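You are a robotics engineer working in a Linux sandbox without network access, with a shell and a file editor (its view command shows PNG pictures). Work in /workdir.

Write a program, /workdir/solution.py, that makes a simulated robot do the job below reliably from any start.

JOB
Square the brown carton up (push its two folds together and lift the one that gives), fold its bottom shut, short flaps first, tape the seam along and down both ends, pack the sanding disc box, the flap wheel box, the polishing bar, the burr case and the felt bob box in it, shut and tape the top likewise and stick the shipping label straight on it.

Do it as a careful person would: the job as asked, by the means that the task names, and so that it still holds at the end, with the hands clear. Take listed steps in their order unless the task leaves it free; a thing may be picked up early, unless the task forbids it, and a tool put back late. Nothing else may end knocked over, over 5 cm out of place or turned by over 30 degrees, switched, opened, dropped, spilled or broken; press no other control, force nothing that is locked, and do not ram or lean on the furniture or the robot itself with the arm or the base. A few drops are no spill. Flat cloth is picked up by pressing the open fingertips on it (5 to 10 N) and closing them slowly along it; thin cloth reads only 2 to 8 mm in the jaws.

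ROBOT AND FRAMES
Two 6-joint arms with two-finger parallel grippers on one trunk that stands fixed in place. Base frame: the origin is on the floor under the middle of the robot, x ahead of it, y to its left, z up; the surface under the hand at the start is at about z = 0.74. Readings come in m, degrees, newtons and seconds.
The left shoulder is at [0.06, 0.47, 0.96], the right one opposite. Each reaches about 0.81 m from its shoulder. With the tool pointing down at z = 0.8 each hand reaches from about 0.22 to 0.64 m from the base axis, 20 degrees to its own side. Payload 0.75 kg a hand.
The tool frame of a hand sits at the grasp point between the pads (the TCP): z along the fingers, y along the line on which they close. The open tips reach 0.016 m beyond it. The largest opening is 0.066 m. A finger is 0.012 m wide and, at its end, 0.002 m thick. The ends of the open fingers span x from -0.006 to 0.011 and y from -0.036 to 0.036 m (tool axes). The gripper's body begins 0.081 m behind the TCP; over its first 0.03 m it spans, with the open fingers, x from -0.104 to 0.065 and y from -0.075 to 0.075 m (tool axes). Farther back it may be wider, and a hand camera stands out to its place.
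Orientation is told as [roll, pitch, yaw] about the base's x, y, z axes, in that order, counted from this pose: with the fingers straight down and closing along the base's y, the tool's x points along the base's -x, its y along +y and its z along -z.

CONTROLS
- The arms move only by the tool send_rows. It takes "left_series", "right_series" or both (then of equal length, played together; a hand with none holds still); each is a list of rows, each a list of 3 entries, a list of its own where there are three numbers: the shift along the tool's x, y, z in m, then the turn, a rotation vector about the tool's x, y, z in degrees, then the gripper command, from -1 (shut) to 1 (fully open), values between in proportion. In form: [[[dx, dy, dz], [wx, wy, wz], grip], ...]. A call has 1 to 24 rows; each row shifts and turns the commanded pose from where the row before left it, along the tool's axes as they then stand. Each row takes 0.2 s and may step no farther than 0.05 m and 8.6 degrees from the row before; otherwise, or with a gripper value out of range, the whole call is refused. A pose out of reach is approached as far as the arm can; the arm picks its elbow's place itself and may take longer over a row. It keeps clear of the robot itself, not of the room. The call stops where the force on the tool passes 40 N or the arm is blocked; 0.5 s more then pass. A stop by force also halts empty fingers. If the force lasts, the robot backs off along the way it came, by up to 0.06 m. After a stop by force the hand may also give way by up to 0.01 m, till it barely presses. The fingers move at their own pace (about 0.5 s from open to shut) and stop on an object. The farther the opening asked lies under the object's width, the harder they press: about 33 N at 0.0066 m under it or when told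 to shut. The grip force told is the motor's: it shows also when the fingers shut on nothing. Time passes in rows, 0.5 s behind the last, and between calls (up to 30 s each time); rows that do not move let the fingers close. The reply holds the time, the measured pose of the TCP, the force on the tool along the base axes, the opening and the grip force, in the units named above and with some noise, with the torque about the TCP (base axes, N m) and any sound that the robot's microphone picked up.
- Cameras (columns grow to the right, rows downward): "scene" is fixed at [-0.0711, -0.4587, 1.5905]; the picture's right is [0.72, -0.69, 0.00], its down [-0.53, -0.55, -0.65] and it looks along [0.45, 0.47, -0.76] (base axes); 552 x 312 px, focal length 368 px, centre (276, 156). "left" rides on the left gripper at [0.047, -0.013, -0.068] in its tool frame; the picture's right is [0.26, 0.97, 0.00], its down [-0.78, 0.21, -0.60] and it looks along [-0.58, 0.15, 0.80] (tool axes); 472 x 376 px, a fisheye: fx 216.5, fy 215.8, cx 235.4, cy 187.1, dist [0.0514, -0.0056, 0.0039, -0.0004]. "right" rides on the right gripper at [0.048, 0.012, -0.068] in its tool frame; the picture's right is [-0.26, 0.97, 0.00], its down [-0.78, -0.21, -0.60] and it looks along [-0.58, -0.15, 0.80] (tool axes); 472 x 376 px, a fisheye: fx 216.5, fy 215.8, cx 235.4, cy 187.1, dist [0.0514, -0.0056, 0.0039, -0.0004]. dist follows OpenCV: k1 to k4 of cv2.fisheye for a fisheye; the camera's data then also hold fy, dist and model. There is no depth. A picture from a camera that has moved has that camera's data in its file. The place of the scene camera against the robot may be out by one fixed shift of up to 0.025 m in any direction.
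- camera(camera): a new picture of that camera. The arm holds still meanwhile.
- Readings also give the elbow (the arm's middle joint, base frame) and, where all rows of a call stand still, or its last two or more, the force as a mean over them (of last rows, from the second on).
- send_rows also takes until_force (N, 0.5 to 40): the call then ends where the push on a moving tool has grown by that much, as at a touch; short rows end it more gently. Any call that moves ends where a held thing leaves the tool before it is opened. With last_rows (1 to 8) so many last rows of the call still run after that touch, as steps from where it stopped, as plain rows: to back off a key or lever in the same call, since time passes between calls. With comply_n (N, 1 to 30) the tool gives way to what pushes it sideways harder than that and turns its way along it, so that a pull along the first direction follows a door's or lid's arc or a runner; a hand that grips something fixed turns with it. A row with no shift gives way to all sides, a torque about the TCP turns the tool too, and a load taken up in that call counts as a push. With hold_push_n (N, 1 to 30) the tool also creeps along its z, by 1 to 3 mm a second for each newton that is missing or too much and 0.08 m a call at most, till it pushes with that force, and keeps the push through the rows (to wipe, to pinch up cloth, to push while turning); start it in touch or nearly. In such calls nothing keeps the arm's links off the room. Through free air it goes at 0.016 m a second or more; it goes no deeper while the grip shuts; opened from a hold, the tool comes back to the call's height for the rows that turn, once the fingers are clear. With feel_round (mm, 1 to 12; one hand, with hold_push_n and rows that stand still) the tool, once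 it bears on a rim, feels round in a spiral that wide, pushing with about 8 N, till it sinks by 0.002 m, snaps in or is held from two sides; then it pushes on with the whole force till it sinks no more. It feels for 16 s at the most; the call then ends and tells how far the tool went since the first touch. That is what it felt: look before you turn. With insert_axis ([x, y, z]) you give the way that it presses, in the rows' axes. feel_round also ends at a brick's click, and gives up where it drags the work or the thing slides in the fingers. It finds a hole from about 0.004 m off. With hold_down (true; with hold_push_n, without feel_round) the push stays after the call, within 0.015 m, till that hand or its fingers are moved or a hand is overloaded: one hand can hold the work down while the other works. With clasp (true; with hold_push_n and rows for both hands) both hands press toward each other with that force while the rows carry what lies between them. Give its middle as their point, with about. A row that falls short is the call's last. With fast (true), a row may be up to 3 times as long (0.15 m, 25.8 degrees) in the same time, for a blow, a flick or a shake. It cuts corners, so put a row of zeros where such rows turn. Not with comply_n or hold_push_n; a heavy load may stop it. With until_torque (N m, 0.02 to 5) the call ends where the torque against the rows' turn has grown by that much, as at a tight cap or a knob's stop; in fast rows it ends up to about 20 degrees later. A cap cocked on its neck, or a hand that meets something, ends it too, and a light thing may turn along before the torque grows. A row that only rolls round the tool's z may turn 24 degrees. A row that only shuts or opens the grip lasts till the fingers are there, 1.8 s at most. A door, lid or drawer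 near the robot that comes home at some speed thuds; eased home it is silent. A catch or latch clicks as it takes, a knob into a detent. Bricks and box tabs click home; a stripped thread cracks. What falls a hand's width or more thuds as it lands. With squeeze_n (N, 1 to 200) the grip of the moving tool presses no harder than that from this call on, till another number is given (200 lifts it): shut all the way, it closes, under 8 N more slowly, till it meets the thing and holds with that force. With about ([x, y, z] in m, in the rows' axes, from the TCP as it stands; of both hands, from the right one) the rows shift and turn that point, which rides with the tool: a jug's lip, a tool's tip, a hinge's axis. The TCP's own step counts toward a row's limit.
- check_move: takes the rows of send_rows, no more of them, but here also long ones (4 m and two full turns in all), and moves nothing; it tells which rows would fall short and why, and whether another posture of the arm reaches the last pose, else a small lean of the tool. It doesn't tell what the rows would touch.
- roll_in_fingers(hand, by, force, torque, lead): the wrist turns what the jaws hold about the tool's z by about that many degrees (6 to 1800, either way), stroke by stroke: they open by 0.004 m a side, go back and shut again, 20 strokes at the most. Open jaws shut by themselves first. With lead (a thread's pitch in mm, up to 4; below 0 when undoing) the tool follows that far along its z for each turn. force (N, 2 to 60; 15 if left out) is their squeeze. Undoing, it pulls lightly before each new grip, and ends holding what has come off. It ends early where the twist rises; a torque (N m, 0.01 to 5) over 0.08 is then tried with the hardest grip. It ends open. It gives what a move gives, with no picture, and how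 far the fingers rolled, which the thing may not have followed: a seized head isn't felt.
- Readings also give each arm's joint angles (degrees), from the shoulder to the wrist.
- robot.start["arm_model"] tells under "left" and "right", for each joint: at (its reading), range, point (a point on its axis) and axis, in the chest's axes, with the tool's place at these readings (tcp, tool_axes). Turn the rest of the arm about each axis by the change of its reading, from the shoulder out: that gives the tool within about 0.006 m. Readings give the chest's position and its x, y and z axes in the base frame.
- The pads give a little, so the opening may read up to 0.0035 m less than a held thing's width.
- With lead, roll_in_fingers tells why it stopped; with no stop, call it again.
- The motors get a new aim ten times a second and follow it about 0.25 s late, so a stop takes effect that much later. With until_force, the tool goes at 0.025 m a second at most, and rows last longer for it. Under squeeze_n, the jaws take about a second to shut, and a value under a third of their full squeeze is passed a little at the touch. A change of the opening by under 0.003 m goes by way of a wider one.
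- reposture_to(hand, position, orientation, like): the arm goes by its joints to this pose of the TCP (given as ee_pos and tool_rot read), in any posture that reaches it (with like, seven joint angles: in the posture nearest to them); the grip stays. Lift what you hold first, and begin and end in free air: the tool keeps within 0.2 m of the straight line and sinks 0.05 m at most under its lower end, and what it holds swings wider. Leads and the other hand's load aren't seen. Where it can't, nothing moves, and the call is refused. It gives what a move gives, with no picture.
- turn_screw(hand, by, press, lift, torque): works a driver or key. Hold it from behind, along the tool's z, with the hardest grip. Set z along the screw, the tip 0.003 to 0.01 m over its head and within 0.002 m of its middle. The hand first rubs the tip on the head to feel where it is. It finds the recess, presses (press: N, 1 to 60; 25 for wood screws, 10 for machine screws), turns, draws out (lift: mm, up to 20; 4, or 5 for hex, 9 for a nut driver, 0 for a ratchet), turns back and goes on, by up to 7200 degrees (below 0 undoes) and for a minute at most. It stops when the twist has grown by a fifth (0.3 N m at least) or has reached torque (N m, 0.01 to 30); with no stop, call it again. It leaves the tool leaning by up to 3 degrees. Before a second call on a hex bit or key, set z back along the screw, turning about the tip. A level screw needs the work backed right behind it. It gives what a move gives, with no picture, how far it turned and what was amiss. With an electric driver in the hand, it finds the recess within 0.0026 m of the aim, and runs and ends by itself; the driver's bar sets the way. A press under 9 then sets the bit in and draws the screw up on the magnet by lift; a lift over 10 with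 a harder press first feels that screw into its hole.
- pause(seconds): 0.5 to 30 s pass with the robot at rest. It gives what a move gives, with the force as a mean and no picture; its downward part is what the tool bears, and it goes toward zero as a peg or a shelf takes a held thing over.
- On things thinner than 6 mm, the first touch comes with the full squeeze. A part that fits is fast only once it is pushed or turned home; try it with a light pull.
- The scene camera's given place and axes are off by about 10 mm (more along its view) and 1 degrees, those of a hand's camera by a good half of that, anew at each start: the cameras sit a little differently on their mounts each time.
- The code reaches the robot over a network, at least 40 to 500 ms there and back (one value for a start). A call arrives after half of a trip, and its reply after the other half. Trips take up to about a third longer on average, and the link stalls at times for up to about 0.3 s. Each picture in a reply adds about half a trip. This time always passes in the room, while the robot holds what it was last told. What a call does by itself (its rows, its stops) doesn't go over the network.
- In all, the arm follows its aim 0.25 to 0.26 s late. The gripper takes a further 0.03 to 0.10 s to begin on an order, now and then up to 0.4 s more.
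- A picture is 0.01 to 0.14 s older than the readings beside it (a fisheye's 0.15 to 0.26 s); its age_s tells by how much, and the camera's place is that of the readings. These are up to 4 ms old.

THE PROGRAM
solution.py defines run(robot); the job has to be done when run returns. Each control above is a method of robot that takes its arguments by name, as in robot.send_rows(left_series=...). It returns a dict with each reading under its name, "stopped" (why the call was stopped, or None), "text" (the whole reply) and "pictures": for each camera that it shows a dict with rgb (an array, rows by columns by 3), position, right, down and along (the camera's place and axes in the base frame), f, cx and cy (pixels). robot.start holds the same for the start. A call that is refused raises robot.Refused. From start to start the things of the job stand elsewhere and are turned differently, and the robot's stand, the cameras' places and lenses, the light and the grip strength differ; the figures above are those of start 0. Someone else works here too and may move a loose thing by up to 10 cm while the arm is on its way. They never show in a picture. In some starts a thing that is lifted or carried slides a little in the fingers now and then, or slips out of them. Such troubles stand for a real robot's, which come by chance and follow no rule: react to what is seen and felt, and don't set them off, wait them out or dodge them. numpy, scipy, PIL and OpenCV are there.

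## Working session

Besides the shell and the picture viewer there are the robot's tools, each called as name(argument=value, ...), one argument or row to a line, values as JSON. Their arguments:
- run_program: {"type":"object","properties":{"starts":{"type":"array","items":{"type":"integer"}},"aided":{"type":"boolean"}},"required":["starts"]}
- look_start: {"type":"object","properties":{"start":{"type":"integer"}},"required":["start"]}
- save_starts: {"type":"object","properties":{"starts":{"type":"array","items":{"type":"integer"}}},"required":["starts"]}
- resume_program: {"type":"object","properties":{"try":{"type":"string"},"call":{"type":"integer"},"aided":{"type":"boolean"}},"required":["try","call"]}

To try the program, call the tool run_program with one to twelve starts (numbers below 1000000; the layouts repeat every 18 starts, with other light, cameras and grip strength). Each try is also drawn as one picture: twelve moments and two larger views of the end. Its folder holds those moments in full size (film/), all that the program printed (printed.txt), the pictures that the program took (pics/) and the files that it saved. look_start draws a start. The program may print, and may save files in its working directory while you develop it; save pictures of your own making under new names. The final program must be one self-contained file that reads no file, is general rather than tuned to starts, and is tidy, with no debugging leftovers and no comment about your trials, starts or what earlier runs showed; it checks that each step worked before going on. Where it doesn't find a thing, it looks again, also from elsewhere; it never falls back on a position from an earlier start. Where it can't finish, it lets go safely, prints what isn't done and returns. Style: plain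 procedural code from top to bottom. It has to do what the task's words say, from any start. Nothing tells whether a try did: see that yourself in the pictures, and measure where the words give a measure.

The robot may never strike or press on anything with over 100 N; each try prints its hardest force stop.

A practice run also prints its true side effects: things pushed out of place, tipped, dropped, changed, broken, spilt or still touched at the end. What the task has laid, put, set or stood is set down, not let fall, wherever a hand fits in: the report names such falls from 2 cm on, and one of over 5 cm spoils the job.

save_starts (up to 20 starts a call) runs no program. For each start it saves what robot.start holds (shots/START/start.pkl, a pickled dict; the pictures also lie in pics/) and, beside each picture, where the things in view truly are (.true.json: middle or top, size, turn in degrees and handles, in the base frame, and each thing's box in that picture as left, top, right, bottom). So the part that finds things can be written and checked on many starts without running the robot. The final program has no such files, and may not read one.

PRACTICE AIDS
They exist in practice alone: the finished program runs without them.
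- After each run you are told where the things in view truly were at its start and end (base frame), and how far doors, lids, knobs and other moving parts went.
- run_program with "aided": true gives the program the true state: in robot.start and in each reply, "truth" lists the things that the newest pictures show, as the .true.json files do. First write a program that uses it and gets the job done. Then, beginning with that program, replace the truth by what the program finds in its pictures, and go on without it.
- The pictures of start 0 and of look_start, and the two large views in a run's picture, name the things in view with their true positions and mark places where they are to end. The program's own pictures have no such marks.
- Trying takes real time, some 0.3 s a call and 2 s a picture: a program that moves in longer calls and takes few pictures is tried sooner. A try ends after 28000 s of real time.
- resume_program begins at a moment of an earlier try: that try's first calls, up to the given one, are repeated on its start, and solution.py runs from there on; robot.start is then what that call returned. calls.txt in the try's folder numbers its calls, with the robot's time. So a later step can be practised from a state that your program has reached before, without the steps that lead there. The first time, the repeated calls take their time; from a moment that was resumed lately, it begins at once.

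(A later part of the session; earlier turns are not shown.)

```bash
    return [beat(left=pinch(style, -0.05, 0.03, 0.026)), beat(0.01, left=pinch(style, -0.028, 0, 0.026)),
            beat(0.006, left=pinch(style, 0, 0, 0.026)), beat(rows=5, left=pinch(style, 0, 0)),
            beat(0.004, left=pinch(style, -0.014, 0.01)), beat(0.005, left=pinch(style, -0.034, 0.03)),
            beat(0.01, left=pinch(style, -0.06, 0.09))]


def sticking(style):
    """The right hand pins the label down while the left lets go, and then dabs it on all along."""
    def finger(x, z, force=0):
        return touch(vec(x, 0, z), pointing(107, 55), 0, -force * UP, x=0.0085)

    script = [beat(left=pinch(style, 0.008, 0.07), right=finger(0.06, 0.09)), beat(0.01, left=pinch(style, 0.008, 0.045)),
              beat(0.005, left=pinch(style, 0, 0.009), right=finger(0.025, 0.04)), beat(0.006, right=finger(0.025, 0)),
              beat(rows=3, right=finger(0.025, -0.001, 6)), beat(rows=4, left=pinch(style, 0, 0.011, 0.01)),
              beat(0.004, left=pinch(style, -0.03, 0.011, 0.01)), beat(left=pinch(style, -0.08, 0.07, 0.01))]
    for x in (0.025, 0.039, 0.012, 0, -0.013, -0.026, -0.039):
        script += [beat(0.015, right=finger(x, 0.012)), beat(0.005, right=finger(x, -0.001)),
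                   beat(rows=3, right=finger(x, -0.001, 7)), beat(0.005, right=finger(x, 0.012))]
    return script + [beat(right=finger(0, 0.07))]


def stick_label():
    travel({'right': REST['right']})
    source, place = find(LABEL, 'left'), level_frame(S.box) @ LABEL_PLACE

    def cost(x):
        return (strain(trace(peeling(x)), blocks_but(LABEL.name), source)
                + strain(trace(sticking(x)[:8]), blocks_but('carton'), place) + abs(x[0]) / 25 + abs(x[1] - 22) / 15)

    style, _ = best_figures(cost, [0, 22, 1], [-30, 20, -1], [30, 36, 1], 12)
    carry_out(set_at(source, peeling(style)))
    carry_out(set_at(place, sticking(style)[:1]))
    look(place[:3, 3] + 0.05 * UP, ['right'], 55, 0.22)
    carry_out(set_at(place, sticking(style)))
    see_carton()
    look(place[:3, 3], ['right'], 70, 0.22)


# ---------------------------------------------------------------- the job

def square_up():
    S.drags = 0
    work_until(lambda: abs(S.box[SHEAR]) < 15, open_carton, tries=6)


def turn_over():
    tip_carton()
    tip_carton(job(spreading()[0]), job(short_folding()[0]), *reaching_in())


STEPS = [('finding the things', survey),
         ('squaring the carton up', square_up),
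         ('turning it bottom up', lambda: tip_carton(job(short_folding()[0]))),
         ('folding the short bottom flaps', fold_short_flaps),
         ('folding the long bottom flaps', fold_long_flaps),
         ('taping the bottom', tape_seam),
         ('turning it top up', turn_over),
         ('spreading the top flaps', spread_long_flaps),
         ('packing the five things', pack),
         ('folding the short top flaps', fold_short_flaps),
         ('folding the long top flaps', fold_long_flaps),
         ('taping the top', tape_seam),
         ('sticking the label on', stick_label)]


def run(robot):
    begin(robot)
    S.packed = []
    for k, (_, step) in enumerate(STEPS):
        try:
            step()
        except (Trouble, robot.Refused) as trouble:
            print('Stopped, as %s. Not done: %s.' % (trouble, ', '.join(name for name, _ in STEPS[k:])))
            break
    carry_out([beat(**{hand: act(REST[hand], OPEN) for hand in HANDS})])
E
python3 - <<'E'
from rep import *
fun('a_motion','''def perform(script, **options):
    """Plays a script on from where the hands are."""
    start = beat(**{hand: act(meant(hand), S.opening[hand], S.push[hand]) for b in script for hand in b.acts})
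    rows = {}
    for hand, (poses, pushes, openings) in trace([start] + script, rough=False).items():
        Q = joints_for(hand, poses)
        if np.abs(np.diff(Q, axis=0)).max() > 60 or (Q[1:] < LOWEST - 6).any() or (Q[1:] > HIGHEST + 4).any():
            raise Trouble('the %s arm cannot go straight to where it is needed' % hand)
        rows[hand] = list(zip(Q, pushes, openings))[1:]
    play(rows, **options)


def go_to_start(script):
    """Brings the hands round all obstacles to the first beat."""
    for hand, a in script[0].acts.items():
        S.opening[hand] = a.opening
    travel({hand: a.pose for hand, a in script[0].acts.items()})


def carry_out(script):
    """Plays a whole script. Its second beat is still in free air, and serves to correct the aims."""
    go_to_start(script)
    perform(script[1:2])
    learn_lag(script[1].acts, 0.7)
    if script[2:]:
        perform(script[2:])
''')
rep('c_survey',"    carry_out([beat(**{hand: act(goals","    go_to_start([beat(**{hand: act(goals",
'''def expect(box):
    believe(box, S.box)
''','''def work(script, outcome):
    """Carries out a script that should leave the carton like outcome."""
    try:
        carry_out(script)
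    finally:
        believe(outcome, S.box)
''')
fun('c_survey','''def patches(it, view):
    """Places on the bench where the view shows the thing's colours at about its size."""
    mask = cv2.morphologyEx(np.isin(view.kind, it.colours).astype(np.uint8), cv2.MORPH_CLOSE, np.ones((3, 3)))
    _, _, stats, pixels = cv2.connectedComponentsWithStats(cv2.morphologyEx(mask, cv2.MORPH_OPEN, np.ones((5, 5))))
    places = on_level(view, pixels[1:], it.level)
    areas = stats[1:, 4] * (norm(places - view.pose[:3, 3]) / S.lens[view.hand]['f']) ** 2
    return places[(areas > 0.0008) & (areas < 0.02) & (np.abs(places[:, 0] - 0.5) < 0.33) & (np.abs(places[:, 1] - 0.03) < 0.66)]


def refine(it, x, views):
    """The thing's pose near x, y and yaw, and a score that is 0 where the views do not bear it out."""
    def shape(y):
        return moved(placed(*y, it.level), it.shape)

    x = fit_edges(it, shape, x, x, vec(0.006, 0.006, 5), views, (7, 4, 3, 2))
    share, length = agreement(it, shape(x), views)
    return placed(*x, it.level), length * share ** 6 if share > 0.75 and length > 0.08 else 0


def locate(it, views):
    """The pose in which the thing's shape fits the views, or None."""
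    taken = blocks_but(it.name, 'carton', 'unseen')
    seen = [(place, view) for view in views for place in patches(it, view) if gaps(place[None], 0, taken).min() > 0.005]
    fits = [(None, 0)]
    while seen and len(fits) < 6:
        group = max(([(p, view) for p, view in seen if norm(p - place) < 0.04] for place, _ in seen), key=len)
        place = np.median([p for p, _ in group], axis=0)
        seen = [(p, view) for p, view in seen if norm(p - place) >= 0.04]
        near = sorted((view for _, view in group), key=lambda view: norm(view.pose[:3, 3] - place))[:5]
        proofs = [evidence(it, view, place, norm(corners_of(it.shape)).max() + 0.03) for view in near]
        x, span = np.r_[place[:2], 0], vec(0.035, 0.035, it.turns / 2)
        x, _ = best_figures(lambda y: -support(moved(placed(*y, it.level), it.shape), proofs), x, x - span, x + span, 20)
        fits.append(refine(it, x, near))
    return max(fits, key=lambda fit: fit[1])[0]
''')
rep('e_tape','''        script = plan()[0]
        carry_out(script[:1])
''','''        go_to_start(plan()[0])
''','approach([beat','carry_out([beat')
rep('f_pack','approach(pick)','carry_out(pick)')
rep('g_label','carry_out(set_at(place, sticking(style)[:1]))','go_to_start(set_at(place, sticking(style)))','carry_out([beat(**','go_to_start([beat(**')
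E
cat > dev/mock.py <<'E'
# kinematic mock with perception replaced by truth/expectation.  usage: mock.py starts... [-n last_step] [-v]
import os
os.environ['OMP_NUM_THREADS']=os.environ['OPENBLAS_NUM_THREADS']='1'
import sys,pickle,json,time,glob,numpy as np,traceback
np.set_printoptions(precision=3,suppress=True,linewidth=200)
for f in sorted(glob.glob('/workdir/src/[a-w]_*.py')): exec(compile(open(f).read(),f,'exec'))
exec(open('/workdir/dev/explain.py').read())
LAY=pickle.load(open('/workdir/dev/layouts.pkl','rb')); OUT=[]
def say(*a): OUT.append(' '.join(map(str,a)))
class R:
    t=0; Refused=KeyboardInterrupt; pics=0
    def rep(s):
        r=dict(s.start,stopped=None,text='t:',t=round(s.t,1))
        for h in HANDS:
            r[h+'_joint angles']=np.insert(S.q[h]*JOINT_SIGN[h],2,0)
            near=min(ITEMS+[GUN],key=lambda it:norm(apply(S.pose[it.name],-.09*EX*(it is GUN))-meant(h)[:3,3])); r[h+'_grip_width']=S.opening[h] or (.018 if near is GUN else near.size[1])
            if len(S.load[h].points): r[h+'_grip_width']=S.last[h+'_grip_width']
        return r
    def send_rows(s,left_series=(),right_series=(),**k):
        for r in [*left_series,*right_series]: assert norm(np.array(r[0]))<=.05 and norm(np.array(r[1]))<=8.6 and abs(r[2])<=1,r
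        s.t+=.8+.2*len(left_series or right_series); return s.rep()
    def pause(s,seconds): s.t+=seconds; return s.rep()
def take_view(h): S.robot.pics+=1
def see_carton(*a): look(level_frame(S.box)[:3,3],HANDS,42,.34); believe(S.box)
def locate(it,views): return S.pose[it.name]
def refine(it,x,views): return S.pose[it.name],1
evidence=lambda *a:0; support=lambda *a:0; fit_edges=lambda it,sh,x,g,*a:g; agreement=lambda *a:(1,1)
def in_carton(it,hand):
    look(level_frame(S.box)[:3,3],[hand],80,.27); note_place(it,level_frame(S.box)@shifted(*(it.slot*S.mirror),it.size[2]/2-.044)); S.packed.append(it.name); return True
_pi=pack_item
def pack_item(it,mirror): S.mirror=mirror; p=packing_plan(it,mirror); VERB and say('  ',it.name,mirror,p[2:]); _pi(it,mirror)
def back_off(): say('  TROUBLE',traceback.format_exc().split('\n')[-2])
_co=carry_out
def carry_out(script):
    who=[f.name for f in traceback.extract_stack() if f.name not in('work','carry_out','insist')][-1]
    m=explain(trace(script),blocks_but('carton',*[it.name for it in ITEMS if who=='pack_item'],*[GUN.name]*('gun' in who),*['label']*('label' in who)),S.load)
    if VERB or m[0][0]<.12: say('  ',who,' '.join('%s=%.2f'%(n,v) for v,n in m[:4] if v<(.8 if VERB else .3)))
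    _co(script)
def one(s):
    OUT.clear(); t0=time.time(); r=R(); r.start=pickle.load(open(f'/workdir/shots/{s}/start.pkl','rb')); begin(r); S.packed=[]; L=LAY[s]
    del S.blocks['unseen']; S.edge=L['edge']; S.blocks['leaflet']=L['leaflet']
    for it in [GUN,LABEL]+ITEMS: note_place(it,L[it.name])
    believe(changed(FLAT,slice(3),L['flat'])); travel(REST); say('== %d'%s,L['flat'],'edge',round(S.edge,2))
    for name,step in STEPS[1:LAST+1]:
        t=time.time(); b=S.box
        try: step()
        except Exception: say(traceback.format_exc()[-700:]); break
        if VERB or (b[:3]!=S.box[:3]).any(): say(' ',name,S.box[:3],'sim',round(r.t),'cpu',round(time.time()-t))
    say(' total sim',round(r.t),'pics',r.pics,'cpu',round(time.time()-t0)); print('\n'.join(OUT),flush=True)
A=sys.argv[1:]; VERB='-v' in A; LAST=99
if '-n' in A: LAST=int(A.pop(A.index('-n')+1))
if __name__=='__main__':
    from multiprocessing import Pool
    Pool(2).map(one,[int(a) for a in A if a.isdigit()],1)
E
cat > dev/explain.py <<'E'
def explain(traces, blocks, loads, T=np.eye(4)):
    out, bodies = [], []
    names = {id(b): n[:6] for n, bs in [('robot', ROBOT_PARTS), *S.blocks.items()] for b in bs}
    for hand, (poses, _, openings) in traces.items():
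        Q = joints_for(hand, T @ poses); bodies.append(body(hand, Q, openings, loads.get(hand, load_of()))); h = hand[0]; n = len(Q)
        M = np.minimum(Q - LOWEST, HIGHEST - Q) / EASE
        out += [(M[:, j].min(), '%s.q%d(%d)@%d/%d' % (h, j + 1, Q[M[:, j].argmin(), j], M[:, j].argmin(), n)) for j in range(6)]
        G = (gaps(*bodies[-1], blocks) - .002) / .012
        out += [(G[:, j].min(), '%s.%s@%d/%d' % (h, names.get(id(b), 'b%d' % j), G[:, j].argmin(), n)) for j, b in enumerate(blocks)]
        if n > 1: D = np.abs(np.diff(Q, axis=0)).max(1); out.append(((80 - D.max()) / 25, '%s.jump@%d/%d' % (h, D.argmax(), n)))
        out.append(((bodies[-1][0][:, len(FINGERS):len(FINGERS) + len(HAND_BODY), 2].min() - TABLE - .003) / .006, h + '.table'))
    if len(bodies) == 2: g = gap_between(*bodies) / .012; out.append((g.min(), 'hands@%d/%d' % (g.argmin(), n)))
    return sorted(out)
E
cat > dev/mklay.py <<'E'
from t9 import *
LAY={}
for s in range(18):
    T={}
    for n in glob.glob('../shots/*'):
        if int(n.split('/')[-1])%18==s:
            for f in glob.glob(n+'/pics/*.true.json'): T.update({t['name']:t for t in json.load(open(f))['things']})
    if s<12:
        d=get(s); S.blocks={}; map_bench(d['V']); T=d['T']; L=dict(edge=S.edge,leaflet=S.blocks['leaflet'],flat=d['g'])
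    else:
        x,y={12:(.68,.0),13:(.64,.07),14:(.63,.02),15:(.62,.06),16:(.62,.0),17:(.69,.03)}[s]
        L=dict(edge=x-.46,leaflet=[(placed(x+.095,y,0),vec(.11,.23,.275))])
        try: L['flat']=flat_truth(T)
        except KeyError: L['flat']=vec(*{15:(.35,.07,-115),16:(.43,.04,-75)}[s])
    for it in [GUN,LABEL]+ITEMS:
        t=[t for n,t in T.items() if n.endswith(it.name)]
        t=t[0] if t else dict(centre={12:(.52,-.21),14:(.39,-.26),17:(.5,-.24)}[s],yaw=0)
        L[it.name]=placed(*t['centre'][:2],t['yaw']+90*(it is LABEL),it.level)@shifted(vec(.0355,.0105,0)*(it is GUN))
    LAY[s]=L
pickle.dump(LAY,open('layouts.pkl','wb'))
E
cd dev; python3 mklay.py; python3 mock.py 13 0 -v
```

```text
2
== 0 [  0.432  -0.004 -77.84 ] edge 0.31
   open_carton 
   open_carton 
  squaring the carton up [  0.401  -0.041 -95.41 ] sim 72 cpu 5
   move_carton 
  turning it bottom up [  0.409  -0.012 -90.463] sim 94 cpu 11
   bend 
  folding the short bottom flaps [  0.409  -0.012 -90.463] sim 127 cpu 0
   move_carton 
   bend l.q5(9)@24/29=-0.47 r.q5(11)@10/29=-0.26 l.q3(24)@12/29=0.20 l.jump@18/29=0.35
  folding the long bottom flaps [  0.395  -0.001 -32.835] sim 197 cpu 13
   take_gun 
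  TROUBLE Trouble: the right arm cannot go straight to where it is needed
   take_gun 
  TROUBLE Trouble: the right arm cannot go straight to where it is needed
   take_gun 
  TROUBLE Trouble: the right arm cannot go straight to where it is needed
  TROUBLE Trouble: the right arm cannot go straight to where it is needed
   take_gun 
  TROUBLE Trouble: the right arm cannot go straight to where it is needed
   take_gun 
  TROUBLE Trouble: the right arm cannot go straight to where it is needed
   take_gun 
  TROUBLE Trouble: the right arm cannot go straight to where it is needed
  TROUBLE Trouble: the right arm cannot go straight to where it is needed
   take_gun 
  TROUBLE Trouble: the right arm cannot go straight to where it is needed
   take_gun 
  TROUBLE Trouble: the right arm cannot go straight to where it is needed
   take_gun 
  TROUBLE Trouble: the right arm cannot go straight to where it is needed
  TROUBLE Trouble: the right arm cannot go straight to where it is needed
Traceback (most recent call last):
  File "/workdir/dev/mock.py", line 46, in one
    try: step()
         ~~~~^^
  File "/workdir/src/e_tape.py", line 138, in tape_seam
    work_until(is_taped, lay_tape)
    ~~~~~~~~~~^^^^^^^^^^^^^^^^^^^^
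  File "/workdir/src/c_survey.py", line 289, in work_until
    raise Trouble('the carton does not take the shape that it should')
Trouble: the carton does not take the shape that it should

 total sim 530 pics 36 cpu 37
== 13 [  0.345   0.075 -90.   ] edge 0.18
   open_carton 
   open_carton 
  squaring the carton up [  0.333   0.032 -89.978] sim 74 cpu 6
   move_carton r.robot@4/16=0.17 r.q5(16)@6/16=0.27 l.q5(114)@15/16=0.55 r.jump@6/16=0.57
  turning it bottom up [  0.355   0.067 -94.917] sim 94 cpu 11
   bend 
  folding the short bottom flaps [  0.355   0.067 -94.917] sim 127 cpu 0
   move_carton 
   move_carton 
   move_carton 
  TROUBLE Trouble: the carton does not take the shape that it should
   move_carton 
   move_carton 
   move_carton 
  TROUBLE Trouble: the carton does not take the shape that it should
   move_carton 
   move_carton 
   move_carton 
  TROUBLE Trouble: the carton does not take the shape that it should
Traceback (most recent call last):
  File "/workdir/dev/mock.py", line 46, in one
    try: step()
         ~~~~^^
  File "/workdir/src/e_tape.py", line 133, in fold_long_flaps
    work_until(lambda: S.box[LONG].min() > 42, fold)
    ~~~~~~~~~~^^^^^^^^^^^^^^^^^^^^^^^^^^^^^^^^^^^^^^
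  File "/workdir/src/c_survey.py", line 289, in work_until
    raise Trouble('the carton does not take the shape that it should')
Trouble: the carton does not take the shape that it should

 total sim 323 pics 32 cpu 106
```

```bash
cd /workdir && ls && ls src dev && wc -l src/*.py
```

```text
b.py
c.sh
crop.py
dev
dry.py
last.sh
mont.py
o.sh
pics
rep.py
runs
shots
solution.py
src
src_v0
start0
view
dev:
a1.py
a10.py
a2.py
a3.py
a4.py
a5.py
a6.py
a7.py
a8.py
a9.py
cal.pkl
cal13.pkl
ds.py
e1.py
e10.py
e11.py
e12.py
e13.py
e14.py
e15.py
e16.py
e17.py
e18.py
e19.py
e2.py
e20.py
e21.py
e3.py
e4.py
e5.py
e6.py
e7.py
e8.py
e9.py
explain.py
layouts.pkl
lib0.py
lib1.py
lib2.py
map.py
mklay.py
mock.py
mock0.py
plot.py
s1.py
t1.py
t10.py
t11.py
t12.py
t2.py
t3.py
t4.py
t5.py
t6.py
t7.py
t8.py
t9.py
vis0.py

src:
a_motion.py
b_vision.py
c_survey.py
d_carton.py
e_tape.py
f_pack.py
g_label.py
x_data.py
  470 src/a_motion.py
  298 src/b_vision.py
  289 src/c_survey.py
  234 src/d_carton.py
  138 src/e_tape.py
   99 src/f_pack.py
   89 src/g_label.py
   45 src/x_data.py
 1662 total
```

```bash
cd /workdir && cat src/a_*.py
```

```text
"""Makes up a flat carton, packs five things in it, tapes it shut and labels it.

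Lengths are in metres and angles in degrees. A pose is a 4 x 4 matrix. The carton's own frame lies at its
middle: x along the seam, y across it, z out through the top.
"""
import math
from types import SimpleNamespace

import cv2
import numpy as np
from scipy import ndimage
from scipy.interpolate import interp1d
from scipy.optimize import differential_evolution

S = SimpleNamespace()           # all that is known of the robot and the room during one run


class Trouble(Exception):
    """A step did not go as it should."""


# ---------------------------------------------------------------- geometry

EX, EY, UP = np.eye(3)
ZERO = np.zeros(3)
TABLE = 0.74


def vec(*values):
    return np.array(values, float)


def norm(v):
    return np.sqrt(np.sum(np.square(v), axis=-1))


def unit(v):
    return v / (norm(v)[..., None] + 1e-12)


def sin(angle):
    return np.sin(np.radians(angle))


def cos(angle):
    return np.cos(np.radians(angle))


def atan(y, x):
    return np.degrees(np.arctan2(y, x))


def wrap(angle, period=360):
    return (angle + period / 2) % period - period / 2


def grid(xs, ys, zs):
    return np.array([(x, y, z) for x in xs for y in ys for z in zs], float)


def shifted(*offset):
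    T = np.eye(4)
    T[:3, 3] = offset[0] if len(offset) == 1 else offset
    return T


def turned(axis, angle=1.0):
    T = np.eye(4)
    T[:3, :3] = cv2.Rodrigues(np.radians(axis * float(angle)))[0]
    return T


def spin(axis, angles):
    """Rotation matrices about the x, y or z axis (0, 1, 2) for an array of angles."""
    R = np.zeros(np.shape(angles) + (3, 3))
    i, j = (axis + 1) % 3, (axis + 2) % 3
    c, s = cos(angles), sin(angles)
    R[..., axis, axis], R[..., i, i], R[..., j, j], R[..., j, i], R[..., i, j] = 1, c, c, s, -s
    return R


def placed(x, y, yaw, z=TABLE):
    return shifted(x, y, z) @ turned(UP, yaw)


def pointing(azimuth, elevation, roll=0):
    """Tool axes for fingers that point along the azimuth and down by the elevation, unrolled with the camera below."""
    return turned(UP, azimuth) @ turned(EY, 90 + elevation) @ turned(UP, roll)


def inverse(T):
    return np.linalg.inv(T)


def apply(T, points):
    return points @ T[:3, :3].T + T[:3, 3]


def rotation_of(T):
    return np.degrees(cv2.Rodrigues(T[:3, :3])[0].ravel())


def yaw_of(T):
    return atan(T[1, 0], T[0, 0])


def between(A, B, shares):
    """Poses at these shares of the straight way from A to B."""
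    turn = rotation_of(A.T @ B)
    return [shifted((B[:3, 3] - A[:3, 3]) * t) @ A @ turned(turn, t) if t < 1 else B for t in shares]


def strides(poses, step, turn):
    """The number of steps that each leg of a run of poses needs."""
    A, B = np.asarray(poses[:-1]), np.asarray(poses[1:])
    angle = np.degrees(np.arccos(np.clip(((A * B)[:, :3, :3].sum((1, 2)) - 1) / 2, -1, 1)))
    return np.maximum(norm((B - A)[:, :3, 3]) / step, angle / turn)


def best_figures(cost, guess, lowest, highest, rounds):
    """Searches between the bounds for the figures with the least cost."""
    lowest, highest = vec(*lowest), vec(*highest)
    guess = np.clip(guess, lowest, highest)
    free = highest > lowest

    def full(shares):
        x = guess.copy()
        x[free] = lowest[free] + shares * (highest - lowest)[free]
        return x

    result = differential_evolution(lambda shares: cost(full(shares)), [(0, 1)] * free.sum(), maxiter=rounds, tol=0.002,
                                    popsize=max(3, 24 // free.sum()), x0=(guess - lowest)[free] / (highest - lowest)[free],
                                    mutation=(0.4, 0.9), polish=False, seed=S.random)
    return full(result.x), result.fun


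# ---------------------------------------------------------------- the arms

HANDS = ('left', 'right')
OTHER = {'left': 'right', 'right': 'left'}
SIDE = {'left': -1, 'right': 1}
SHOULDER = {'left': vec(0.06, 0.47, 0.96), 'right': vec(0.06, -0.47, 0.96)}
JOINT_SIGN = {'left': vec(-1, 1, 1, -1, 1, -1), 'right': np.ones(6)}
UPPER_ARM, FOREARM, HAND_LENGTH, ELBOW_KINK = 0.3059, 0.3, 0.1997, 11.23
LOWEST = vec(-120, -75, 22, -168, 14, -168)
HIGHEST = vec(120, 66, 165, 168, 120, 168)
STIFFNESS = vec(160, 140, 180, 45, 100, 15)     # N m per radian that a joint lies off its aim
OPEN = 0.066
TIP = 0.016


def links(Q, base):
    """Elbow, wrist and tool axes for joint angles Q."""
    waist = spin(2, Q[..., 0])
    fore = waist @ spin(1, Q[..., 1] + Q[..., 2])
    elbow = base + UPPER_ARM * (waist @ spin(1, Q[..., 1] + ELBOW_KINK))[..., 2]
    return elbow, elbow + FOREARM * fore[..., 2], fore @ spin(2, Q[..., 3]) @ spin(1, Q[..., 4]) @ spin(2, Q[..., 5])


def tool_pose(Q, base):
    _, wrist, R = links(Q, base)
    T = np.zeros(Q.shape[:-1] + (4, 4))
    T[..., :3, :3], T[..., :3, 3], T[..., 3, 3] = R, wrist + HAND_LENGTH * R[..., 2], 1
    return T


def joints_for(hand, T):
    """Joint angles for tool poses. Out of reach, the elbow angle falls below its range."""
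    T = np.asarray(T)
    wrist = T[..., :3, 3] - HAND_LENGTH * T[..., :3, 2] - S.base[hand]
    reach = norm(wrist)
    bend = np.degrees(np.arccos(np.clip((reach ** 2 - UPPER_ARM ** 2 - FOREARM ** 2) / (2 * UPPER_ARM * FOREARM), -1, 1)))
    waist = atan(wrist[..., 1], wrist[..., 0])
    lift = atan(norm(wrist[..., :2]), wrist[..., 2]) - atan(FOREARM * sin(bend), UPPER_ARM + FOREARM * cos(bend))
    M = np.swapaxes(spin(2, waist) @ spin(1, lift + bend), -1, -2) @ T[..., :3, :3]
    short = 1000 * np.maximum(0, reach - UPPER_ARM - FOREARM)
    return np.stack([waist, lift - ELBOW_KINK, bend + ELBOW_KINK - short, atan(M[..., 1, 2], M[..., 0, 2]),
                     atan(norm(M[..., :2, 2]), M[..., 2, 2]), atan(M[..., 2, 1], -M[..., 2, 0])], -1)


def jacobian(q, point):
    """Row i: how a point given in the tool's frame moves per radian of joint i."""
    elbow, wrist, R = links(q, ZERO)
    across = vec(-sin(q[0]), cos(q[0]), 0)
    axes = [UP, across, across, unit(wrist - elbow), R @ vec(sin(q[5]), cos(q[5]), 0), R[:, 2]]
    return np.cross(axes, wrist + R @ (point + HAND_LENGTH * UP) - [ZERO, ZERO, elbow, wrist, wrist, wrist])


def bearing(hand, point):
    return atan(point[1] - SHOULDER[hand][1], point[0] - SHOULDER[hand][0])


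def readings(hand):
    return np.delete(S.last[hand + '_joint angles'], 2) * JOINT_SIGN[hand]


def measured_joints(hand):
    return readings(hand) + S.errors[hand][:6]


def measured(hand):
    return tool_pose(measured_joints(hand), S.base[hand])


def meant(hand):
    return tool_pose(S.q[hand], S.base[hand])


def trailing(hand, q):
    """How far the joints stay behind their aims, from friction and the arm's weight."""
    _, wrist, R = links(q, ZERO)
    reach = (wrist + 0.1 * R[:, 2]) @ vec(cos(q[0]), sin(q[0]), 0)
    friction = vec(0.16, 0.37 + 1.7 * reach, 0.43, 0.15, 0.2, 0.1)
    return S.way[hand] * friction + vec(0, -0.25 - 2.4 * reach, -0.35, 0, 0, 0) + S.bias[hand]


def aim_for(hand, q, push):
    """The joint aims that hold the arm at q while it bears its load and pushes with that force."""
    load = S.load[hand]
    torque = jacobian(q, load.tip) @ push + jacobian(q, load.centre) @ UP * load.weight
    return q - S.errors[hand][:6] + trailing(hand, q) + np.degrees(torque / STIFFNESS)


def take_readings_as_aims():
    for hand in HANDS:
        S.aim[hand], S.q[hand] = readings(hand), measured_joints(hand)
        S.way[hand], S.push[hand] = np.zeros(6), ZERO


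def play(rows, **options):
    """Runs the hands' equally long lists of (joint angles, push, opening)."""
    aims = {hand: [np.r_[S.aim[hand], S.opening[hand]]] for hand in rows}
    for moment in zip(*rows.values()):
        legs = {}
        for hand, (q, push, opening) in zip(rows, moment):
            S.way[hand] = np.clip(S.way[hand] + (q - S.q[hand]) / 0.15, -1, 1)
            S.q[hand], S.push[hand], S.opening[hand] = q, push, opening
            legs[hand] = np.array([aims[hand][-1][:6], aim_for(hand, q, push)])
        count = int(max(strides(tool_pose(leg, ZERO), 0.047, 8.2)[0] for leg in legs.values())) + 2
        for hand in rows:
            aims[hand] += [np.r_[aim, S.opening[hand]] for aim in np.linspace(*legs[hand], count)[1:]]
    for first in range(0, len(next(iter(aims.values()))) - 1, 24):
        series = {}
        for hand in rows:
            part = np.array(aims[hand][first:first + 25])
            poses = tool_pose(part[:, :6], ZERO)
            series[hand + '_series'] = [[D[:3, 3].tolist(), rotation_of(D).tolist(), float(2 * opening / OPEN - 1)]
                                        for D, opening in zip(inverse(poses[:-1]) @ poses[1:], part[1:, 6])]
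            S.aim[hand], S.opening[hand] = part[-1, :6], part[-1, 6]
        S.last = S.robot.send_rows(**series, **options)
        S.heard += str(S.last.get('heard') or '')
        if S.last['stopped'] or 'out of reach' in S.last['text']:
            take_readings_as_aims()
            raise Trouble('an arm was stopped on its way')


def stay(hands, rows=1, **options):
    play({hand: [(S.q[hand], S.push[hand], S.opening[hand])] * rows for hand in hands}, **options)


def set_jaws(hand, opening, **options):
    S.opening[hand] = opening
    stay([hand], 3, **options)
    return S.last[hand + '_grip_width']


def wait(seconds):
    S.last = S.robot.pause(seconds=seconds)


def learn_lag(hands, gain=0.4):
    """In free air: takes what the joints still lack into their later aims."""
    for hand in hands:
        S.bias[hand] = S.bias[hand] + gain * np.clip(S.q[hand] - measured_joints(hand), -1, 1)


# ---------------------------------------------------------------- scripts
# A script is a list of beats. In a beat, hands go straight to an act each: a pose, an opening and a push.

def act(pose, opening=0.0, push=ZERO):
    return SimpleNamespace(pose=pose, opening=opening, push=push)


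def touch(point, axes, opening=0.0, push=ZERO, x=0.0025, y=0.0):
    """The act that has the spot (x, y) of the fingers' ends at the point."""
    return act(shifted(point) @ axes @ shifted(-x, -y, -TIP), opening, push)


def beat(step=0.03, rows=1, **acts):
    """The hands go no farther than step in a row of 0.2 s, and take at least so many rows."""
    return SimpleNamespace(step=step, rows=rows, acts=acts)


def both(act_of, *figures, step=0.03, rows=1):
    return beat(step, rows, **{hand: act_of(SIDE[hand], *figures) for hand in HANDS})


def set_at(T, script):
    return [beat(b.step, b.rows, **{hand: act(T @ a.pose, a.opening, T[:3, :3] @ a.push) for hand, a in b.acts.items()})
            for b in script]


def trace(script, rough=True):
    """For each hand of the first beat: its poses, pushes and openings, row by row or in rough steps."""
    now = script[0].acts
    rows = {hand: [(a.pose, a.push, a.opening)] for hand, a in now.items()}
    for b in script[1:]:
        then = {**now, **b.acts}
        step, turn, count = (0.06, 25, 1) if rough else (b.step, 7.5, b.rows)
        count = max(count, *(math.ceil(strides([now[hand].pose, a.pose], step, turn)[0] - 0.01) for hand, a in b.acts.items()))
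        shares = np.arange(1, count + 1) / count
        for hand, a in now.items():
            rows[hand] += [(T, a.push + (then[hand].push - a.push) * t, then[hand].opening)
                           for T, t in zip(between(a.pose, then[hand].pose, shares), shares)]
        now = then
    return {hand: [np.array(column) for column in zip(*rows[hand])] for hand in rows}


def perform(script, **options):
    """Plays a script on from where the hands are."""
    start = beat(**{hand: act(meant(hand), S.opening[hand], S.push[hand]) for b in script for hand in b.acts})
    rows = {}
    for hand, (poses, pushes, openings) in trace([start] + script, rough=False).items():
        Q = joints_for(hand, poses)
        if np.abs(np.diff(Q, axis=0)).max() > 60 or (Q[1:] < LOWEST - 6).any() or (Q[1:] > HIGHEST + 4).any():
            raise Trouble('the %s arm cannot go straight to where it is needed' % hand)
        rows[hand] = list(zip(Q, pushes, openings))[1:]
    play(rows, **options)


def go_to_start(script):
    """Brings the hands round all obstacles to the first beat."""
    for hand, a in script[0].acts.items():
        S.opening[hand] = a.opening
    travel({hand: a.pose for hand, a in script[0].acts.items()})


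def carry_out(script):
    """Plays a whole script. Its second beat is still in free air, and serves to correct the aims."""
    go_to_start(script)
    perform(script[1:2])
    learn_lag(script[1].acts, 0.7)
    if script[2:]:
        perform(script[2:])


# ---------------------------------------------------------------- keeping clear

FINGERS = np.vstack([grid(xs, [-y, y], [z]) for xs, y, z in (([-4, 8], 2, 16), ([-12, 12], 10, -4), ([-20, 0, 17], 17, -22),
                                                             ([-26, 0, 22], 23, -38), ([-32, 0, 27], 29, -55))]) / 1000
HAND_BODY = np.vstack([grid([-35, 15], [-75, -38, 0, 38, 75], [-77, -105]), grid([-104, -70], [-21, 21], [-83, -128]),
                       grid([60], [-28, 28], [-68, -90])]) / 1000
WRIST = grid([0], [0], [-0.135, -0.165])
ARM_RADIUS = 0.04
ROBOT_PARTS = [(shifted(0, 0, 0.6), vec(0.19, 0.7, 0.238)),
               (shifted(0.05, 0.47, 0.9), vec(0.09, 0.08, 0.1)), (shifted(0.05, -0.47, 0.9), vec(0.09, 0.08, 0.1))]
SWEEP = vec(1, 1, 0.8, 0.4, 0.4, 0.25)          # roughly how far a degree of each joint moves the hand
EASE = vec(10, 5, 12, 10, 10, 10)               # a joint this far from its limit is at ease
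UNFIT = 10                                      # the strain from which on a plan cannot be carried out
REST = {hand: shifted(0.32, -0.45 * SIDE[hand], 1.0) @ pointing(0, 90) for hand in HANDS}


def load_of(points=np.zeros((0, 3)), weight=0.0, centre=ZERO, tip=TIP * UP):
    """What a hand carries, in the tool's frame. Pushes act at the tip."""
    return SimpleNamespace(points=points, weight=weight, centre=centre, tip=tip)


def body(hand, Q, opening, load):
    """Points on the fingers, the hand and its load, and balls along the arm, with their radii."""
    elbow, wrist, R = links(Q, S.base[hand])
    tool = np.vstack([FINGERS, HAND_BODY, load.points, WRIST]) + HAND_LENGTH * UP
    centres = np.concatenate([wrist[:, None] + tool @ R.transpose(0, 2, 1), np.linspace(wrist, elbow, 7, axis=1)], axis=1)
    centres[:, :len(FINGERS)] += np.sign(FINGERS[:, 1:2]) * (R[:, :, 1].T * opening / 2).T[:, None]
    return centres, np.r_[np.zeros(len(tool) - 2), np.full(9, ARM_RADIUS)]


def gaps(centres, radii, blocks):
    """For each set of balls and each block (pose, half sizes): the gap between them."""
    points, out = centres.reshape(-1, 3).T.copy(), []
    for T, half in blocks:
        d = np.abs(T[:3, :3].T @ (points - T[:3, 3:])) - half[:, None]
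        distance = np.sqrt(np.square(np.maximum(d, 0)).sum(0)) + np.minimum(d.max(0), 0)
        out.append((distance.reshape(len(centres), -1) - radii).min(1))
    return np.stack(out, -1)


def gap_between(left, right):
    (a, ra), (b, rb) = left, right
    squares = (a * a).sum(2)[:, :, None] + (b * b).sum(2)[:, None] - 2 * a @ b.transpose(0, 2, 1)
    return (np.sqrt(np.abs(squares)) - ra[:, None] - rb).min((1, 2)) - 0.01


def blocks_but(*names):
    return ROBOT_PARTS + [block for name, blocks in S.blocks.items() if name not in names for block in blocks]


def tightness(margins):
    """Next to nothing for margins of 1 and more, UNFIT and more for any below 0."""
    return np.where(margins > 0, np.exp(-2 * np.abs(margins)), UNFIT * (1 - margins)).sum(-1)


def strain(traces, blocks, T=np.eye(4), loads=None):
    """How near a traced script, set at T, comes to the joints' limits, the blocks, the table and the other arm."""
    margins, bodies = [], []
    for hand, (poses, _, openings) in traces.items():
        Q = joints_for(hand, T @ poses)
        bodies.append(body(hand, Q, openings, (loads or {}).get(hand, load_of())))
        lowest = bodies[-1][0][:, len(FINGERS):len(FINGERS) + len(HAND_BODY), 2].min()
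        margins += [*(np.minimum(Q - LOWEST, HIGHEST - Q).min(0) / EASE), (lowest - TABLE - 0.003) / 0.006,
                    max(-1, (80 - np.abs(np.diff(Q, axis=0)).max(initial=0)) / 25),
                    *((gaps(*bodies[-1], blocks).min(0) - 0.002) / 0.012)]
    if len(bodies) == 2:
        margins.append(gap_between(*bodies).min() / 0.012)
    return tightness(np.array(margins))


def way_round(start, goal):
    """Postures of both arms to pass on the way from start to goal, so that they touch nothing."""
    blocks = blocks_but() + [(np.eye(4), vec(2, 2, TABLE))]

    def lack(way):
        Q = np.concatenate([np.linspace(a, b, 4 + int(np.abs((b - a) * SWEEP).max() / 2.5)) for a, b in zip(way, way[1:])])
        bodies = [body(hand, Q[:, i], S.opening[hand], S.load[hand]) for i, hand in enumerate(HANDS)]
        room = np.column_stack([gaps(*bodies[0], blocks), gaps(*bodies[1], blocks), gap_between(*bodies) - 0.015])
        gone = np.r_[0, np.abs(np.diff(Q, axis=0) * SWEEP).max((1, 2)).cumsum()][:, None] * 0.001
        return (np.minimum(0.025, np.minimum(room[0] + gone, room[-1] + gone[-1] - gone) - 0.005) - room).max()

    moving = (start != goal).any(1)[:, None]
    best = lack([start, goal]), [start, goal]
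    for k in range(500):
        if best[0] <= 0:
            break
        if k > 100 and k % 2 and len(best[1]) > 2:
            middle = [q + S.random.normal(size=q.shape) * 4 / SWEEP * moving for q in best[1][1:-1]]
        else:
            shares = [S.random.uniform(*span, (2, 1)) for span in ([(0, 1)] if k % 3 else [(0, 0.4), (0.6, 1)])]
            middle = [start + (goal - start) * t + moving * min(1.6, 0.3 + k / 60)
                      * (S.random.normal(size=start.shape) * [12, 10, 14, 10, 12, 10] - [0, 20, 0, 0, 0, 0]) for t in shares]
        way = [start] + [np.where(moving, np.clip(q, LOWEST + 8, HIGHEST - 3), q) for q in middle] + [goal]
        best = min(best, (lack(way), way), key=lambda tried: tried[0])
    if best[0] > 0.02:
        raise Trouble('there is no free way for the arms')
    return best[1]


def travel(goals):
    """Takes hands through free air to a pose each, easing off at the start and the end."""
    start = np.array([S.q[hand] for hand in HANDS])
    goal = np.array([joints_for(hand, goals[hand]) if hand in goals else S.q[hand] for hand in HANDS])
    way, times = np.array(way_round(start, goal)), [0]
    for a, b in zip(way, way[1:]):
        poses = tool_pose(np.linspace(a, b, 11), ZERO)
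        rows = max(np.abs(b - a).max() / 12, *(10 * strides(poses[:, i], 0.044, 7.6).max() for i in (0, 1)))
        times.append(times[-1] + 0.01 + rows * (1 + max(S.load[hand].weight for hand in goals) / 8))
    pace = np.convolve(np.ones(math.ceil(times[-1])), [1, 2, 2, 1, 0]).cumsum()
    path = interp1d(np.divide(times, times[-1]), way, axis=0)(pace / pace[-1])
    play({hand: [(q, ZERO, S.opening[hand]) for q in path[:, i]] for i, hand in enumerate(HANDS) if hand in goals})
    learn_lag(goals)


def begin(robot):
    S.robot, S.last, S.heard, S.random = robot, robot.start, '', np.random.default_rng(0)
    S.base = dict(SHOULDER)
    S.q, S.aim, S.way, S.push, S.mount, S.lens, S.gain, S.fingers, S.pose = ({} for _ in range(9))
    S.errors = {hand: np.zeros(15) for hand in HANDS}
    S.bias = {hand: np.zeros(6) for hand in HANDS}
    S.opening = {hand: OPEN for hand in HANDS}
    S.load = {hand: load_of() for hand in HANDS}
    S.blocks = {'unseen': [(shifted(0, 0, TABLE), vec(2, 2, 0.09)), (shifted(1, 0, TABLE), vec(0.4, 2, 0.28))]}
    take_readings_as_aims()
```

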